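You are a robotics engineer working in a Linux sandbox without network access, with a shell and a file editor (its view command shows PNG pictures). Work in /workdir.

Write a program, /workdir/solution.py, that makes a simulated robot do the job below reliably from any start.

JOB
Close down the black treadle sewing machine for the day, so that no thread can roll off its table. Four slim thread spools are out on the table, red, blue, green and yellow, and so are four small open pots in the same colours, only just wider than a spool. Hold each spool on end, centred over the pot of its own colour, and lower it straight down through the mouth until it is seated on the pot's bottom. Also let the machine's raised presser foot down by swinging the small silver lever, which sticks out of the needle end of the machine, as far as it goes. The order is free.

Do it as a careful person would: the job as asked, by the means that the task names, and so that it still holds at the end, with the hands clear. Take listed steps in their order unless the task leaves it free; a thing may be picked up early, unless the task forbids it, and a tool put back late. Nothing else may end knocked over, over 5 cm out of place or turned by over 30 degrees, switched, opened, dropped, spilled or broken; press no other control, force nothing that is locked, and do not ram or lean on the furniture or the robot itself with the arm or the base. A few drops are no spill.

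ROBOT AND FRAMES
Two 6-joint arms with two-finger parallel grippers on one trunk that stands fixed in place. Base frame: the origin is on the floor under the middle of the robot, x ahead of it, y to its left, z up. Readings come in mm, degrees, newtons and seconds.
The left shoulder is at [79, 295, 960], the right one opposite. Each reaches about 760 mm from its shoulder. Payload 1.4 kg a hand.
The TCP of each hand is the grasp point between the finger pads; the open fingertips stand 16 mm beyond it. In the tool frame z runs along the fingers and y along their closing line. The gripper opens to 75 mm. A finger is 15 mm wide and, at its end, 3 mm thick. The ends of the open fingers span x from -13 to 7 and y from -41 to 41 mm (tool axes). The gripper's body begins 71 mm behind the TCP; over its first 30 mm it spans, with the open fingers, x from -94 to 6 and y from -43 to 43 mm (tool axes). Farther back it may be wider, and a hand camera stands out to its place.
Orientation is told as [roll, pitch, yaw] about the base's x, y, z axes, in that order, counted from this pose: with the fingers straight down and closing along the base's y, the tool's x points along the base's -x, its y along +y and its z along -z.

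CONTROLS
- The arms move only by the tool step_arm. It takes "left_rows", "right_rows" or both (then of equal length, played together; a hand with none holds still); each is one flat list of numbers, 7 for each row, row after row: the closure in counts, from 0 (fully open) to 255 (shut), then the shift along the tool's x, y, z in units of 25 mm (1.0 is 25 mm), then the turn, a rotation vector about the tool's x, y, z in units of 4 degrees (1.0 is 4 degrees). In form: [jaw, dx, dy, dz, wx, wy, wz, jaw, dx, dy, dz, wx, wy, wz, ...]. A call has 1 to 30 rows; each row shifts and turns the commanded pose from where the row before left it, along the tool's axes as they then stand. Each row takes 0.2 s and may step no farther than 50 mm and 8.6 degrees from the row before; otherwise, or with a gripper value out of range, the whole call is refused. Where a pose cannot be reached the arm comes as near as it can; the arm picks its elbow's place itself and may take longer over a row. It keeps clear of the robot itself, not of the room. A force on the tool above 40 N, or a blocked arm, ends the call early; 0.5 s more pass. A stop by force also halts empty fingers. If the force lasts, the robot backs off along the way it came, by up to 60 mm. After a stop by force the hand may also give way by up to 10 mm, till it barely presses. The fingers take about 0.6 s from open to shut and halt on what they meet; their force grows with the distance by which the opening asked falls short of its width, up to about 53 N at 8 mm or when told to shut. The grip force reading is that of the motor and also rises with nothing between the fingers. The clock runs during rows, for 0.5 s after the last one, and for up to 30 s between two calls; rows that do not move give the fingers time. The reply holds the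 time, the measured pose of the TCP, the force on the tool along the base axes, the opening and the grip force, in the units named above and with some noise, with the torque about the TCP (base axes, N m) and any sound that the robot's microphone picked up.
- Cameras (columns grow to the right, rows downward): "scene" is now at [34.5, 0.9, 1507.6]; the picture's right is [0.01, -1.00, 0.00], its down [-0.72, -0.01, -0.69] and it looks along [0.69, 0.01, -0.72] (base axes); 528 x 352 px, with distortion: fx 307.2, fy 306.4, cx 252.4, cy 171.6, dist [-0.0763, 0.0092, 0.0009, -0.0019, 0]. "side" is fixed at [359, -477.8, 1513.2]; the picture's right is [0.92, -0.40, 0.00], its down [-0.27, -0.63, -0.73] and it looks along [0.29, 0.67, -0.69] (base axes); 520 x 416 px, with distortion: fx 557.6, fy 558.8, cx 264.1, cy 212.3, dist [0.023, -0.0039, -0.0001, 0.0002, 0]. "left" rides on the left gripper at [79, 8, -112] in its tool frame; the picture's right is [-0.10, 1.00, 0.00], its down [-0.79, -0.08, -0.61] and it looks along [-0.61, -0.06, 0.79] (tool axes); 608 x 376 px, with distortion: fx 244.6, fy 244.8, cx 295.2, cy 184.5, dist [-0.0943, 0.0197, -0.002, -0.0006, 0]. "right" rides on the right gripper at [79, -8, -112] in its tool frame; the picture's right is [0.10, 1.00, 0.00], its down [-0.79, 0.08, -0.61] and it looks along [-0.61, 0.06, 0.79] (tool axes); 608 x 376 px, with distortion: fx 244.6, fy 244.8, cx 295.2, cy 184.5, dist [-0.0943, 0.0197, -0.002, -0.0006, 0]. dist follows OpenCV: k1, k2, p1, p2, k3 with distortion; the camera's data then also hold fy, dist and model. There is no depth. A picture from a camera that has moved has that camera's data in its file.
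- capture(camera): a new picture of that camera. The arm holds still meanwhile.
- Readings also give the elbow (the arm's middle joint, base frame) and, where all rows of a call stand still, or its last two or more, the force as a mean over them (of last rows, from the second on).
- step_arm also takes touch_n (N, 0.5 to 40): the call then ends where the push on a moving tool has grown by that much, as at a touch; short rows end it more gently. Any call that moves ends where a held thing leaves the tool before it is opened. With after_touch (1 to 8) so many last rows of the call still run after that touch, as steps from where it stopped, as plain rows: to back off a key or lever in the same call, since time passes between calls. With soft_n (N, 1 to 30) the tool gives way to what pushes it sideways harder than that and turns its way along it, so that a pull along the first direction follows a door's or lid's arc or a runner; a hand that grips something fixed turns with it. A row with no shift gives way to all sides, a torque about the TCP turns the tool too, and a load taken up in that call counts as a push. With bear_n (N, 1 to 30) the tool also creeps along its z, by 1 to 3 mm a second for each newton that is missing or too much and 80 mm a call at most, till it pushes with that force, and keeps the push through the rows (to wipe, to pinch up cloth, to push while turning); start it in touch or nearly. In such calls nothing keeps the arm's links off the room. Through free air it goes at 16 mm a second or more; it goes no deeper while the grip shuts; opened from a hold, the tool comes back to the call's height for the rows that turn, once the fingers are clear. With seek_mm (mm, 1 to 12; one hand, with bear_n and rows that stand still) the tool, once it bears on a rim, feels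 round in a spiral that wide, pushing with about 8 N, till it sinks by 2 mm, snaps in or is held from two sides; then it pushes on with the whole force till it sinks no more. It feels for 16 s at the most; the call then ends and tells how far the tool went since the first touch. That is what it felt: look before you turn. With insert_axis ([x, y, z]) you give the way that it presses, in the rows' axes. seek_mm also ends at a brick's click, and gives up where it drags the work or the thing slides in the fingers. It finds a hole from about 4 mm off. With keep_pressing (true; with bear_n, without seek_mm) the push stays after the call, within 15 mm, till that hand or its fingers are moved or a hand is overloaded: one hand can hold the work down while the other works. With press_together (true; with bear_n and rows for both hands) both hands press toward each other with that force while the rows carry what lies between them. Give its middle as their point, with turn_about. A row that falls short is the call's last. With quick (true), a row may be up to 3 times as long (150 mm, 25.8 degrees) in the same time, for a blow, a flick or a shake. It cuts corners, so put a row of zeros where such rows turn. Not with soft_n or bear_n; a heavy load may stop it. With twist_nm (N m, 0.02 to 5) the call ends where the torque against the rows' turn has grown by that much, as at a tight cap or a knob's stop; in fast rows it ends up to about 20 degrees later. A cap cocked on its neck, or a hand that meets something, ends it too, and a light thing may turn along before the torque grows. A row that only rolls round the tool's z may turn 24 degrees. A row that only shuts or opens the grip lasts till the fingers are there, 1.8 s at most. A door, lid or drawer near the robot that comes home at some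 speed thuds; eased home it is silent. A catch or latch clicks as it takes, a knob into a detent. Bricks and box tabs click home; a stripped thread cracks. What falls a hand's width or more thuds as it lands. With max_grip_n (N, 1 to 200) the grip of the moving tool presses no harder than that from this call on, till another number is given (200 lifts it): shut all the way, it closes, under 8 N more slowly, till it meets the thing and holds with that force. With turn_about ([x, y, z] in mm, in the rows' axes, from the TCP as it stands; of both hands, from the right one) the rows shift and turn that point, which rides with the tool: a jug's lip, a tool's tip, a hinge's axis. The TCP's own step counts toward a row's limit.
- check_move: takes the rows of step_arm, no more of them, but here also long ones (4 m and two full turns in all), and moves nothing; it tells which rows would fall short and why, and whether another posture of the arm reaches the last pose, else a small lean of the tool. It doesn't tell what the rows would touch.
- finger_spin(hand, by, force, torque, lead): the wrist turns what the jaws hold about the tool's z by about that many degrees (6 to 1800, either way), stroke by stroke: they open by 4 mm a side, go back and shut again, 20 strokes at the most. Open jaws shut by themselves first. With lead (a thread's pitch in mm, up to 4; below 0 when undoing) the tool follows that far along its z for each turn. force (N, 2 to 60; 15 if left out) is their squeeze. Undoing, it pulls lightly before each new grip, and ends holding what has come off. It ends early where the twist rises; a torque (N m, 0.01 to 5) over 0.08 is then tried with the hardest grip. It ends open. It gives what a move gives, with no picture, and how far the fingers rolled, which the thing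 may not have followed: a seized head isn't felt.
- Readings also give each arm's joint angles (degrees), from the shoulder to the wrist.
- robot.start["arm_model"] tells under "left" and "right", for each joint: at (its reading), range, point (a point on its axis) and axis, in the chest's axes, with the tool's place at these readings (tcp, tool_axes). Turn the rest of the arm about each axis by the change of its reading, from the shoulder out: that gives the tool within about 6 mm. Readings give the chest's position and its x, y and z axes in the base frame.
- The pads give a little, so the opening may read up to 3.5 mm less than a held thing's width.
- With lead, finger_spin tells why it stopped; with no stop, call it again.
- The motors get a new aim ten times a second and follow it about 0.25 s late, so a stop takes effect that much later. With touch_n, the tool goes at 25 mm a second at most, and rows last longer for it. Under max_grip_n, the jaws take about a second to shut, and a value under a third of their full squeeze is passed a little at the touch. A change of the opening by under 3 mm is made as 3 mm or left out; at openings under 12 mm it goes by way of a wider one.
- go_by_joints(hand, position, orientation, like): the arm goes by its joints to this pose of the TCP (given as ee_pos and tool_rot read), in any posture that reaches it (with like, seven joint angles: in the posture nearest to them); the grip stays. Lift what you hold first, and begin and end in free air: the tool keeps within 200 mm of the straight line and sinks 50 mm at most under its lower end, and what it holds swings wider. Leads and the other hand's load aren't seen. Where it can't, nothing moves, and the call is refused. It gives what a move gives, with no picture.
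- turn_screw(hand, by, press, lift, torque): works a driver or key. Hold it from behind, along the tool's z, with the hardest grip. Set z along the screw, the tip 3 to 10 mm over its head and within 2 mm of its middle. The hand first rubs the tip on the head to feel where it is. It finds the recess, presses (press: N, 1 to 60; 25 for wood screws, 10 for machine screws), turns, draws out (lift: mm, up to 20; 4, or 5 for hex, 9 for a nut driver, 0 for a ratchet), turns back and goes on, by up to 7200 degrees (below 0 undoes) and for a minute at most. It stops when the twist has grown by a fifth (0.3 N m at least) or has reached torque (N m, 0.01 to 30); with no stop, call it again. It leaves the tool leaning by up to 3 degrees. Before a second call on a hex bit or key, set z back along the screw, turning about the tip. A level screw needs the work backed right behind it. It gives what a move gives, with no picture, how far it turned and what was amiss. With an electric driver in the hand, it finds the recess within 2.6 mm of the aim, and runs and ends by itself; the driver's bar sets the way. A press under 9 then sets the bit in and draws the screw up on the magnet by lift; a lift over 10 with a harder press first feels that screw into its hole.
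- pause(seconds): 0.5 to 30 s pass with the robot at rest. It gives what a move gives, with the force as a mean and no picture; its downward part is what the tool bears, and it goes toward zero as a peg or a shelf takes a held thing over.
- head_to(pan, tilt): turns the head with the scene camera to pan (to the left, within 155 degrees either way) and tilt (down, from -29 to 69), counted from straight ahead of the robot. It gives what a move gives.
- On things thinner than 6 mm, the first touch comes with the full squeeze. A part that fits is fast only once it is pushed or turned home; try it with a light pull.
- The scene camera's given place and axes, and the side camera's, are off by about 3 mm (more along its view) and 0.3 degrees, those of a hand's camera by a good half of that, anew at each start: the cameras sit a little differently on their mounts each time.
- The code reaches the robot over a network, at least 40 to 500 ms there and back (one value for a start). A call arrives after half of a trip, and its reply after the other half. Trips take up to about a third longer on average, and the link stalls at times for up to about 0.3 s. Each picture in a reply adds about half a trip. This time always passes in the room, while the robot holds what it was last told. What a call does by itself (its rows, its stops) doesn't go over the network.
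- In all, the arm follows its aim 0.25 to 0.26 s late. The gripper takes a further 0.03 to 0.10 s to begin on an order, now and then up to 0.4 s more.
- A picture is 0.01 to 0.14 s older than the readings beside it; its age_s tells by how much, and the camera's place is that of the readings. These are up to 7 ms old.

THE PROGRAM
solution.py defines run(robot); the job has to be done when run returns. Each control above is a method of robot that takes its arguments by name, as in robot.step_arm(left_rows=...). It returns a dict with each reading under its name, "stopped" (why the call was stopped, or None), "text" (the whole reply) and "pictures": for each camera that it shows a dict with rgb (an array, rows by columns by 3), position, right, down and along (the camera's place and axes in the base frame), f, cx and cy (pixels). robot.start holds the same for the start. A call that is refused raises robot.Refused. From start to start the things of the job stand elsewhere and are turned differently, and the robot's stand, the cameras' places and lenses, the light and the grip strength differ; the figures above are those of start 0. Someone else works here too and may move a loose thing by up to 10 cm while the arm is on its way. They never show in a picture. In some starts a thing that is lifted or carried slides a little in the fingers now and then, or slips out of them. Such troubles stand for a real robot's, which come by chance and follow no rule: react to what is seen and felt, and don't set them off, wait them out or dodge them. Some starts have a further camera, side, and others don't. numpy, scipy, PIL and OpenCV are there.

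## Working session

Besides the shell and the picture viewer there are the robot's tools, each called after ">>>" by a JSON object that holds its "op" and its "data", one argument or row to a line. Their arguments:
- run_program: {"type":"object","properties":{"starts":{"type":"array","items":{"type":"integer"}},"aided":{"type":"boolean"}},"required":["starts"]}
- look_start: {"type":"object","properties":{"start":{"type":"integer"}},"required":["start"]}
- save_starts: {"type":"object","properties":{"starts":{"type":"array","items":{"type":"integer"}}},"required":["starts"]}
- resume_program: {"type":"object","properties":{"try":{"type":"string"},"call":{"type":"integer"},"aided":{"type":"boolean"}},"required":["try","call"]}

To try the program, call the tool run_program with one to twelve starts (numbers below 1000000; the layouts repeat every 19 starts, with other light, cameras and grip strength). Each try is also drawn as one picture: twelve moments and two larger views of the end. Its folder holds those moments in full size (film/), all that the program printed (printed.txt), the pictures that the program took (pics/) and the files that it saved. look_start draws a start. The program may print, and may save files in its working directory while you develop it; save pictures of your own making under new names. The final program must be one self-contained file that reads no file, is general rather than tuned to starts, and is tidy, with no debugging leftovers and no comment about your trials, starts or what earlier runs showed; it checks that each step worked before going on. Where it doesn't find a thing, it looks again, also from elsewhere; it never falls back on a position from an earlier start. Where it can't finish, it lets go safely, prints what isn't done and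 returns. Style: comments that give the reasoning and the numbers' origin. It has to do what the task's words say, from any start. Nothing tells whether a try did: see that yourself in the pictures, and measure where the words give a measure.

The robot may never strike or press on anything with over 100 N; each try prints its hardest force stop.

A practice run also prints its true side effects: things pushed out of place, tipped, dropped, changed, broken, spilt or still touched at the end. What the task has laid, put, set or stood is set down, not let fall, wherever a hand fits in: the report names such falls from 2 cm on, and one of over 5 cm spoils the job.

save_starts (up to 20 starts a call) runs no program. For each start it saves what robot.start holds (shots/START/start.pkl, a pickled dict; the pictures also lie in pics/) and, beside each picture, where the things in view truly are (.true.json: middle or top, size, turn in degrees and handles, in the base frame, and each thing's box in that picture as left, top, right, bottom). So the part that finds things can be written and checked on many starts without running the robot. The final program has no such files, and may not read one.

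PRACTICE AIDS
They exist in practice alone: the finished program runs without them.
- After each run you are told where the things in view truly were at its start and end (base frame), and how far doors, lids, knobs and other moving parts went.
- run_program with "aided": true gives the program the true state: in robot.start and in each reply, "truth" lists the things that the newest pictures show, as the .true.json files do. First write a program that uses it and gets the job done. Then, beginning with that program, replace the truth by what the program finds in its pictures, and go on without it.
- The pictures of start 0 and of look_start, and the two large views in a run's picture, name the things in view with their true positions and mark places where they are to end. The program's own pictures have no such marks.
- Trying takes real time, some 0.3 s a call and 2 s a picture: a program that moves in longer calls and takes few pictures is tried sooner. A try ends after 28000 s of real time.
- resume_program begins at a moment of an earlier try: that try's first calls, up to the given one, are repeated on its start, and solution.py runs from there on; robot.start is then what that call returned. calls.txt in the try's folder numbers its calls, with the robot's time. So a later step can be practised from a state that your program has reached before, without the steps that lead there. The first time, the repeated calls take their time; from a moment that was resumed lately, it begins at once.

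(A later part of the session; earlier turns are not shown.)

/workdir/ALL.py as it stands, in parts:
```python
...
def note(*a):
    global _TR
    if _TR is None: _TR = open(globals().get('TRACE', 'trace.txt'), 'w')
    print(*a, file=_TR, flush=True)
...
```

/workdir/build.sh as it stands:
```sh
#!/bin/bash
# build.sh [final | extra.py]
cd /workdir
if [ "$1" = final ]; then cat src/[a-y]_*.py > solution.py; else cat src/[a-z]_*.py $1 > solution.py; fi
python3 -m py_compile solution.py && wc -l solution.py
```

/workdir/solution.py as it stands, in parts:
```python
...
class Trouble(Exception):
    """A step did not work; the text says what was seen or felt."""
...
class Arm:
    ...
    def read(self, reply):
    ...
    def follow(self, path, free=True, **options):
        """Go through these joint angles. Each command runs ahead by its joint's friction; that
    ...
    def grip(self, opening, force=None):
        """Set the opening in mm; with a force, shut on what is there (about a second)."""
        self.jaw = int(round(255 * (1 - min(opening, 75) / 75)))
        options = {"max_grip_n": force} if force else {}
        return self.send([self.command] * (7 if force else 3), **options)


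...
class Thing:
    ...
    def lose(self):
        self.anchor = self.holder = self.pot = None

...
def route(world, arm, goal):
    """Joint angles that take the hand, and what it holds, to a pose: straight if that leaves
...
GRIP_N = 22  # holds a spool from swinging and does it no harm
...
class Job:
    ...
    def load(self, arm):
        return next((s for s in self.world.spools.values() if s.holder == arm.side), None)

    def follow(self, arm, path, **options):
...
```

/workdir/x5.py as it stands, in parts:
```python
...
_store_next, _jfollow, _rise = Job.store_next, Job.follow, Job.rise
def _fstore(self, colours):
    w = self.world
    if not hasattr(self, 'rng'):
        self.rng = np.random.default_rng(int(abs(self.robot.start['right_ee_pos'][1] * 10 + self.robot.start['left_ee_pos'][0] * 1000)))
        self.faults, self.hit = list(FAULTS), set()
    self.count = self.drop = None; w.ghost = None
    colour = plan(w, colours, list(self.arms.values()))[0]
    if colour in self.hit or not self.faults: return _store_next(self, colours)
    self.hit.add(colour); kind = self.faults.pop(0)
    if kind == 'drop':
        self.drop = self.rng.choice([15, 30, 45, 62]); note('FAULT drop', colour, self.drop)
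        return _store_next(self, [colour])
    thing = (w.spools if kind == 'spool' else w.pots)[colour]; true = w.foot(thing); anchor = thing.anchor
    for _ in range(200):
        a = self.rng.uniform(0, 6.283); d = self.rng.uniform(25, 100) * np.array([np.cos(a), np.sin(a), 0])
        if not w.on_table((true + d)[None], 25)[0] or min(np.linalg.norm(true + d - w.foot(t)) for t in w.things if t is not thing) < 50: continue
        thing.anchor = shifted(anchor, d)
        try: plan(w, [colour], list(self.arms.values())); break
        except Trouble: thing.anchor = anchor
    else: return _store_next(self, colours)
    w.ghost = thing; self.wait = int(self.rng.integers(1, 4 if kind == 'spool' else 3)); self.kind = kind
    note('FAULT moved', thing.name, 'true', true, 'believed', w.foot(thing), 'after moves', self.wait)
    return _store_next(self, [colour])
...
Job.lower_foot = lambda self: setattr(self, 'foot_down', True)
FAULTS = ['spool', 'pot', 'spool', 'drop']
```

```bash
cd /workdir && cp solution.py final_v2.py
python3 - <<'E'
s=open('/workdir/x5.py').read()
s=s.replace("""    if kind == 'drop':
""","""    if kind in ('refuse', 'unseen', 'dropmid'):
        self.special, self.left = kind, 2 if kind == 'refuse' else 1; note('FAULT', kind, colour)
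        return _store_next(self, [colour])
    if kind == 'drop':
""")
s=s.replace("FAULTS = ['spool', 'pot', 'spool', 'drop']","""FAULTS = ['refuse', 'unseen', 'pot', 'dropmid']
def _due(self, kind):
    if getattr(self, 'special', None) == kind and self.left > 0:
        self.left -= 1; return True
_enter2, _confirm2, _travel2 = Job.enter, Job.confirm_seated, Job.travel
def _fenter(self, *a):
    if _due(self, 'refuse'): raise Trouble('faked: does not go in')
    return _enter2(self, *a)
def _fconfirm(self, spool, names):
    if _due(self, 'unseen'): spool.lose(); return False
    return _confirm2(self, spool, names)
def _ftravel(self, arm, goal):
    if self.load(arm) and _due(self, 'dropmid'):
        path = route(self.world, arm, goal); k = max(2, len(path) // 4)
        arm.follow(path[:k]); arm.jaw = 140; arm.follow(path[k:k + 4]); arm.grip(0, GRIP_N)
        return self.follow(arm, path[k + 4:])
    return _travel2(self, arm, goal)
Job.enter, Job.confirm_seated, Job.travel = _fenter, _fconfirm, _ftravel
""")
open('/workdir/x6.py','w').write(s)
E
./build.sh x6.py
```

```text
1877 solution.py
```

>>> {"op": "run_program", "data": {
  "starts": [2,0,7,9,10,13],
  "aided": true
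}}

```text
start 2: the program ran to its end; ended at 691 s after 355 calls; force stops 0; side effects: none; picture: runs/025_start2/film.png
truly, at the start (base frame, mm): thread spool middle [490.0, 193.0, 788.0], turned -165.0 degrees; bead pot middle [463.0, 117.0, 779.0], turned -174.0 degrees; thread spool middle [559.0, 140.0, 788.0], turned 7.0 degrees; bead pot middle [495.0, 57.0, 779.0], turned -45.0 degrees; thread spool middle [639.0, 33.0, 788.0], turned 30.0 degrees; bead pot middle [579.0, 8.0, 779.0], turned 42.0 degrees; thread spool middle [665.0, -61.0, 788.0], turned 41.0 degrees; bead pot middle [721.0, -82.0, 779.0], turned 156.0 degrees; treadle machine foot lever middle [686.0, 194.0, 847.0], turned to 50.0 degrees (shut 0.0, open 50.0); tied bundle middle [436.0, 461.0, 798.0], turned -45.0 degrees; red sash middle [254.0, 347.0, 727.0], its own corners [[176.0, 344.0, 605.0], [292.0, 226.0, 761.0], [386.0, 294.0, 762.0], [258.0, 421.0, 627.0]], 54% lying open; pattern box middle [618.0, 519.0, 812.0], turned -45.0 degrees
truly, at the end (base frame, mm): thread spool middle [461.0, 118.0, 792.0], turned -174.0 degrees; bead pot middle [460.0, 119.0, 779.0], turned -170.0 degrees; thread spool middle [493.0, 52.0, 792.0], turned -10.0 degrees; bead pot middle [492.0, 53.0, 779.0], turned -47.0 degrees; thread spool middle [573.0, 12.0, 792.0], turned 43.0 degrees; bead pot middle [573.0, 12.0, 779.0], turned 43.0 degrees; thread spool middle [714.0, -86.0, 792.0], turned 31.0 degrees; bead pot middle [713.0, -86.0, 779.0], turned 159.0 degrees; treadle machine foot lever middle [686.0, 194.0, 847.0], turned to 50.0 degrees (shut 0.0, open 50.0); tied bundle middle [436.0, 461.0, 798.0], turned -45.0 degrees; red sash middle [254.0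, 347.0, 727.0], its own corners [[176.0, 344.0, 605.0], [292.0, 226.0, 761.0], [386.0, 294.0, 762.0], [258.0, 421.0, 627.0]], 54% lying open; pattern box middle [618.0, 519.0, 812.0], turned -45.0 degrees
truly, parts that move: treadle machine foot lever turns from 0 (shut) to 50 (open) degrees: 50 at the start, 50 to 50 on the way, 50 at the end; treadle machine needle bar slides from 0 (shut) to 28 (open) mm: 0 at the start, 0 to 0 on the way, 0 at the end; treadle machine presser foot slides from 0 (shut) to 12 (open) mm: 11.5 at the start, 11.5 to 11.5 on the way, 11.5 at the end; treadle machine stitch dial turns from 0 (shut) to 140 (open) degrees: 0 at the start, 0 to 0 on the way, 0 at the end
faked: does not go in
faked: does not go in
the green spool is not seated in its pot
the red pot has been moved
the yellow spool has slipped out of the fingers
the yellow spool is not seated in its pot

start 0: the program ran to its end; ended at 625 s after 340 calls; force stops 0; side effects: none; picture: runs/025_start0/film.png
truly, at the start (base frame, mm): thread spool middle [457.0, 155.0, 788.0], turned -41.0 degrees; bead pot middle [434.0, 107.0, 779.0], turned -101.0 degrees; thread spool middle [509.0, 122.0, 788.0], turned -67.0 degrees; bead pot middle [484.0, 57.0, 779.0], turned 20.0 degrees; thread spool middle [601.0, 78.0, 788.0], turned 122.0 degrees; bead pot middle [569.0, 5.0, 779.0], turned -110.0 degrees; thread spool middle [655.0, -121.0, 788.0], turned -65.0 degrees; bead pot middle [731.0, -64.0, 779.0], turned -143.0 degrees; treadle machine foot lever middle [687.0, 194.0, 847.0], turned to 50.0 degrees (shut 0.0, open 50.0); red sash middle [254.0, 347.0, 727.0], its own corners [[176.0, 344.0, 605.0], [292.0, 226.0, 761.0], [386.0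, 294.0, 762.0], [258.0, 421.0, 627.0]], 54% lying open; tied bundle middle [436.0, 461.0, 798.0], turned -45.0 degrees; treadle machine needle bar middle [718.0, 173.0, 881.0], slid to 0.0 (shut 0.0, open 28.0); rag ball middle [709.0, 328.0, 799.0], turned -45.0 degrees
truly, at the end (base frame, mm): thread spool middle [433.0, 109.0, 792.0], turned -41.0 degrees; bead pot middle [433.0, 109.0, 779.0], turned -99.0 degrees; thread spool middle [479.0, 59.0, 792.0], turned -87.0 degrees; bead pot middle [479.0, 60.0, 779.0], turned 17.0 degrees; thread spool middle [565.0, 8.0, 792.0], turned 109.0 degrees; bead pot middle [565.0, 8.0, 779.0], turned -115.0 degrees; thread spool middle [724.0, -67.0, 792.0], turned -66.0 degrees; bead pot middle [723.0, -67.0, 779.0], turned -139.0 degrees; treadle machine foot lever middle [687.0, 194.0, 847.0], turned to 50.0 degrees (shut 0.0, open 50.0); tied bundle middle [436.0, 461.0, 798.0], turned -45.0 degrees; red sash middle [254.0, 347.0, 727.0], its own corners [[176.0, 344.0, 605.0], [292.0, 226.0, 761.0], [386.0, 294.0, 762.0], [258.0, 421.0, 627.0]], 54% lying open; pattern box middle [618.0, 519.0, 812.0], turned -45.0 degrees
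truly, parts that move: treadle machine foot lever turns from 0 (shut) to 50 (open) degrees: 50 at the start, 50 to 50 on the way, 50 at the end; treadle machine needle bar slides from 0 (shut) to 28 (open) mm: 0 at the start, 0 to 0 on the way, 0 at the end; treadle machine presser foot slides from 0 (shut) to 12 (open) mm: 11.5 at the start, 11.5 to 11.5 on the way, 11.5 at the end; treadle machine stitch dial turns from 0 (shut) to 140 (open) degrees: 0 at the start, 0 to 0 on the way, 0 at the end
faked: does not go in
faked: does not go in
the blue spool is not seated in its pot
the red pot has been moved
the yellow spool has slipped out of the fingers
the yellow spool is not seated in its pot

start 7: the program ran to its end; ended at 797 s after 459 calls; force stops 0; side effects: none; picture: runs/025_start7/film.png
truly, at the start (base frame, mm): thread spool middle [507.0, 148.0, 788.0], turned 174.0 degrees; bead pot middle [438.0, 156.0, 779.0], turned 176.0 degrees; thread spool middle [571.0, 113.0, 788.0], turned -75.0 degrees; bead pot middle [527.0, 62.0, 779.0], turned -122.0 degrees; thread spool middle [619.0, 84.0, 788.0], turned 163.0 degrees; bead pot middle [591.0, 40.0, 779.0], turned 25.0 degrees; thread spool middle [687.0, -20.0, 788.0], turned -158.0 degrees; bead pot middle [680.0, -107.0, 779.0], turned 95.0 degrees; treadle machine foot lever middle [686.0, 194.0, 847.0], turned to 50.0 degrees (shut 0.0, open 50.0); red sash middle [254.0, 347.0, 727.0], its own corners [[176.0, 344.0, 605.0], [292.0, 226.0, 761.0], [386.0, 294.0, 762.0], [258.0, 421.0, 627.0]], 54% lying open; tied bundle middle [436.0, 461.0, 798.0], turned -45.0 degrees; treadle machine needle bar middle [718.0, 173.0, 881.0], slid to 0.0 (shut 0.0, open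 28.0)
truly, at the end (base frame, mm): thread spool middle [437.0, 159.0, 792.0], turned 173.0 degrees; bead pot middle [436.0, 159.0, 779.0], turned -180.0 degrees; thread spool middle [526.0, 59.0, 792.0], turned -84.0 degrees; bead pot middle [525.0, 58.0, 779.0], turned -124.0 degrees; thread spool middle [571.0, 65.0, 772.0], turned 101.0 degrees; bead pot middle [591.0, 39.0, 779.0], turned 25.0 degrees; thread spool middle [669.0, -108.0, 792.0], turned -161.0 degrees; bead pot middle [668.0, -109.0, 779.0], turned 99.0 degrees; treadle machine foot lever middle [686.0, 194.0, 847.0], turned to 50.0 degrees (shut 0.0, open 50.0); tied bundle middle [436.0, 461.0, 798.0], turned -45.0 degrees; red sash middle [254.0, 347.0, 727.0], its own corners [[176.0, 344.0, 605.0], [292.0, 226.0, 761.0], [386.0, 294.0, 762.0], [258.0, 421.0, 627.0]], 54% lying open
truly, parts that move: treadle machine foot lever turns from 0 (shut) to 50 (open) degrees: 50 at the start, 50 to 50 on the way, 50 at the end; treadle machine needle bar slides from 0 (shut) to 28 (open) mm: 0 at the start, 0 to 0 on the way, 0 at the end; treadle machine presser foot slides from 0 (shut) to 12 (open) mm: 11.5 at the start, 11.5 to 11.5 on the way, 11.5 at the end
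faked: does not go in
faked: does not go in
the blue spool is not seated in its pot
the yellow pot has been moved
the green spool has slipped out of the fingers
the green spool is not seated in its pot
the green spool or pot is not to be found
the green spool or pot is not to be found
the green spool or pot is not to be found
Not done: the green spool is not seen in its pot.

start 9: the program ran to its end; ended at 726 s after 330 calls; force stops 0; side effects: none; picture: runs/025_start9/film.png
truly, at the start (base frame, mm): thread spool middle [506.0, 192.0, 788.0], turned 74.0 degrees; bead pot middle [458.0, 120.0, 779.0], turned 101.0 degrees; thread spool middle [569.0, 93.0, 788.0], turned 26.0 degrees; bead pot middle [508.0, 81.0, 779.0], turned 94.0 degrees; thread spool middle [622.0, 57.0, 788.0], turned -45.0 degrees; bead pot middle [593.0, 16.0, 779.0], turned -9.0 degrees; thread spool middle [693.0, -114.0, 788.0], turned -167.0 degrees; bead pot middle [653.0, -70.0, 779.0], turned -68.0 degrees; treadle machine foot lever middle [686.0, 194.0, 847.0], turned to 50.0 degrees (shut 0.0, open 50.0); red sash middle [254.0, 347.0, 727.0], its own corners [[176.0, 344.0, 605.0], [292.0, 226.0, 761.0], [386.0, 294.0, 762.0], [258.0, 421.0, 627.0]], 54% lying open; tied bundle middle [436.0, 461.0, 798.0], turned -45.0 degrees
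truly, at the end (base frame, mm): thread spool middle [458.0, 122.0, 792.0], turned 64.0 degrees; bead pot middle [458.0, 122.0, 779.0], turned 100.0 degrees; thread spool middle [500.0, 82.0, 792.0], turned 19.0 degrees; bead pot middle [500.0, 83.0, 779.0], turned 92.0 degrees; thread spool middle [587.0, 20.0, 792.0], turned -14.0 degrees; bead pot middle [586.0, 21.0, 779.0], turned -7.0 degrees; thread spool middle [643.0, -75.0, 792.0], turned -133.0 degrees; bead pot middle [643.0, -75.0, 779.0], turned -73.0 degrees; treadle machine foot lever middle [686.0, 194.0, 847.0], turned to 50.0 degrees (shut 0.0, open 50.0); tied bundle middle [436.0, 461.0, 798.0], turned -45.0 degrees; red sash middle [254.0, 347.0, 727.0], its own corners [[176.0, 344.0, 605.0], [292.0, 226.0, 761.0], [386.0, 294.0, 762.0], [258.0, 421.0, 627.0]], 54% lying open; pattern box middle [618.0, 519.0, 812.0], turned -45.0 degrees
truly, parts that move: treadle machine foot lever turns from 0 (shut) to 50 (open) degrees: 50 at the start, 50 to 50 on the way, 50 at the end; treadle machine needle bar slides from 0 (shut) to 28 (open) mm: 0 at the start, 0 to 0 on the way, 0 at the end; treadle machine presser foot slides from 0 (shut) to 12 (open) mm: 11.5 at the start, 11.5 to 11.5 on the way, 11.5 at the end; treadle machine stitch dial turns from 0 (shut) to 140 (open) degrees: 0 at the start, 0 to 0 on the way, 0 at the end
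faked: does not go in
faked: does not go in
the red spool is not seated in its pot
the green pot has been moved
the yellow spool has slipped out of the fingers
the yellow spool is not seated in its pot

start 10: the program ran to its end; ended at 622 s after 340 calls; force stops 0; side effects: none; picture: runs/025_start10/film.png
truly, at the start (base frame, mm): thread spool middle [499.0, 105.0, 788.0], turned 46.0 degrees; bead pot middle [507.0, 50.0, 779.0], turned 121.0 degrees; thread spool middle [581.0, 2.0, 788.0], turned 135.0 degrees; bead pot middle [505.0, -15.0, 779.0], turned -58.0 degrees; thread spool middle [574.0, -121.0, 788.0], turned -44.0 degrees; bead pot middle [489.0, -83.0, 779.0], turned -10.0 degrees; thread spool middle [564.0, -199.0, 788.0], turned 49.0 degrees; bead pot middle [476.0, -211.0, 779.0], turned 18.0 degrees; treadle machine foot lever middle [723.0, -48.0, 847.0], turned to 50.0 degrees (shut 0.0, open 50.0); thread cop middle [509.0, -368.0, 921.0], turned -90.0 degrees; thread cop middle [510.0, -363.0, 876.0], turned -90.0 degrees; thread cop middle [554.0, -346.0, 921.0], turned -90.0 degrees; thread cop middle [511.0, -359.0, 831.0], turned -90.0 degrees; tall plastic jar middle [538.0, -370.0, 887.0], turned -90.0 degrees; thread cop middle [558.0, -348.0, 876.0], turned -90.0 degrees; thread cop middle [551.0, -396.0, 921.0], turned -90.0 degrees
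truly, at the end (base frame, mm): thread spool middle [501.0, 53.0, 792.0], turned 96.0 degrees; bead pot middle [501.0, 53.0, 779.0], turned 124.0 degrees; thread spool middle [498.0, -18.0, 792.0], turned 106.0 degrees; bead pot middle [498.0, -18.0, 779.0], turned -56.0 degrees; thread spool middle [483.0, -86.0, 792.0], turned -40.0 degrees; bead pot middle [483.0, -86.0, 779.0], turned -13.0 degrees; thread spool middle [476.0, -209.0, 792.0], turned 52.0 degrees; bead pot middle [476.0, -209.0, 779.0], turned 19.0 degrees; treadle machine foot lever middle [723.0, -48.0, 847.0], turned to 50.0 degrees (shut 0.0, open 50.0); thread cop middle [509.0, -368.0, 921.0], turned -90.0 degrees; thread cop middle [510.0, -363.0, 876.0], turned -90.0 degrees; thread cop middle [554.0, -346.0, 921.0], turned -90.0 degrees; thread cop middle [551.0, -396.0, 921.0], turned -90.0 degrees; thread cop middle [511.0, -359.0, 831.0], turned -90.0 degrees; tall plastic jar middle [538.0, -370.0, 887.0], turned -90.0 degrees; thread cop middle [546.0, -397.0, 876.0], turned -90.0 degrees
truly, parts that move: treadle machine foot lever turns from 0 (shut) to 50 (open) degrees: 50 at the start, 50 to 50 on the way, 50 at the end; treadle machine needle bar slides from 0 (shut) to 28 (open) mm: 0 at the start, 0 to 0 on the way, 0 at the end; treadle machine presser foot slides from 0 (shut) to 12 (open) mm: 11.5 at the start, 11.5 to 11.5 on the way, 11.5 at the end; treadle machine stitch dial turns from 0 (shut) to 140 (open) degrees: 0 at the start, 0 to 0 on the way, 0 at the end
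faked: does not go in
faked: does not go in
the green spool is not seated in its pot
the blue pot has been moved
the red spool has slipped out of the fingers
the red spool is not seated in its pot

start 13: the program ran to its end; ended at 777 s after 352 calls; force stops 0; side effects: none; picture: runs/025_start13/film.png
truly, at the start (base frame, mm): thread spool middle [460.0, 115.0, 788.0], turned -171.0 degrees; bead pot middle [476.0, 56.0, 779.0], turned -159.0 degrees; thread spool middle [571.0, 37.0, 788.0], turned 152.0 degrees; bead pot middle [488.0, -17.0, 779.0], turned 78.0 degrees; thread spool middle [633.0, -19.0, 788.0], turned -24.0 degrees; bead pot middle [578.0, -71.0, 779.0], turned -84.0 degrees; thread spool middle [701.0, -86.0, 788.0], turned 46.0 degrees; bead pot middle [722.0, -134.0, 779.0], turned -13.0 degrees; treadle machine foot lever middle [687.0, 123.0, 847.0], turned to 50.0 degrees (shut 0.0, open 50.0); tied bundle middle [436.0, 390.0, 798.0], turned -45.0 degrees; red sash middle [254.0, 276.0, 727.0], its own corners [[176.0, 273.0, 605.0], [292.0, 155.0, 761.0], [386.0, 223.0, 762.0], [258.0, 350.0, 627.0]], 54% lying open; pattern box middle [618.0, 448.0, 812.0], turned -45.0 degrees
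truly, at the end (base frame, mm): thread spool middle [465.0, 62.0, 792.0], turned -160.0 degrees; bead pot middle [465.0, 63.0, 779.0], turned -155.0 degrees; thread spool middle [484.0, -14.0, 792.0], turned 136.0 degrees; bead pot middle [483.0, -13.0, 779.0], turned 84.0 degrees; thread spool middle [572.0, -72.0, 792.0], turned -48.0 degrees; bead pot middle [572.0, -72.0, 779.0], turned -82.0 degrees; thread spool middle [715.0, -137.0, 792.0], turned 58.0 degrees; bead pot middle [715.0, -137.0, 779.0], turned -15.0 degrees; treadle machine foot lever middle [687.0, 123.0, 847.0], turned to 50.0 degrees (shut 0.0, open 50.0); tied bundle middle [436.0, 390.0, 798.0], turned -45.0 degrees; red sash middle [254.0, 276.0, 727.0], its own corners [[176.0, 273.0, 605.0], [292.0, 155.0, 761.0], [386.0, 223.0, 762.0], [258.0, 350.0, 627.0]], 54% lying open; pattern box middle [618.0, 448.0, 812.0], turned -45.0 degrees
truly, parts that move: treadle machine foot lever turns from 0 (shut) to 50 (open) degrees: 50 at the start, 50 to 50 on the way, 50 at the end; treadle machine needle bar slides from 0 (shut) to 28 (open) mm: 0 at the start, 0 to 0 on the way, 0 at the end; treadle machine presser foot slides from 0 (shut) to 12 (open) mm: 11.5 at the start, 11.5 to 11.5 on the way, 11.5 at the end; treadle machine stitch dial turns from 0 (shut) to 140 (open) degrees: 0 at the start, 0 to 0 on the way, 0 at the end
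faked: does not go in
faked: does not go in
the red spool is not seated in its pot
the green pot has been moved
the yellow spool has slipped out of the fingers
the yellow spool is not seated in its pot
```

```bash
cd /workdir && ./build.sh final && cmp solution.py final_v2.py && echo same
python3 -c "print([s%19 for s in [496178,391046,45860,468730,535645,225655,200420,404949,591111,617620,439748,748858]])"; grep -n -i "trial\|start [0-9]\|run 0\|debug\|earlier\|open(" solution.py
```

```text
1692 solution.py
same
[12, 7, 13, 0, 16, 11, 8, 2, 2, 6, 12, 11]
```

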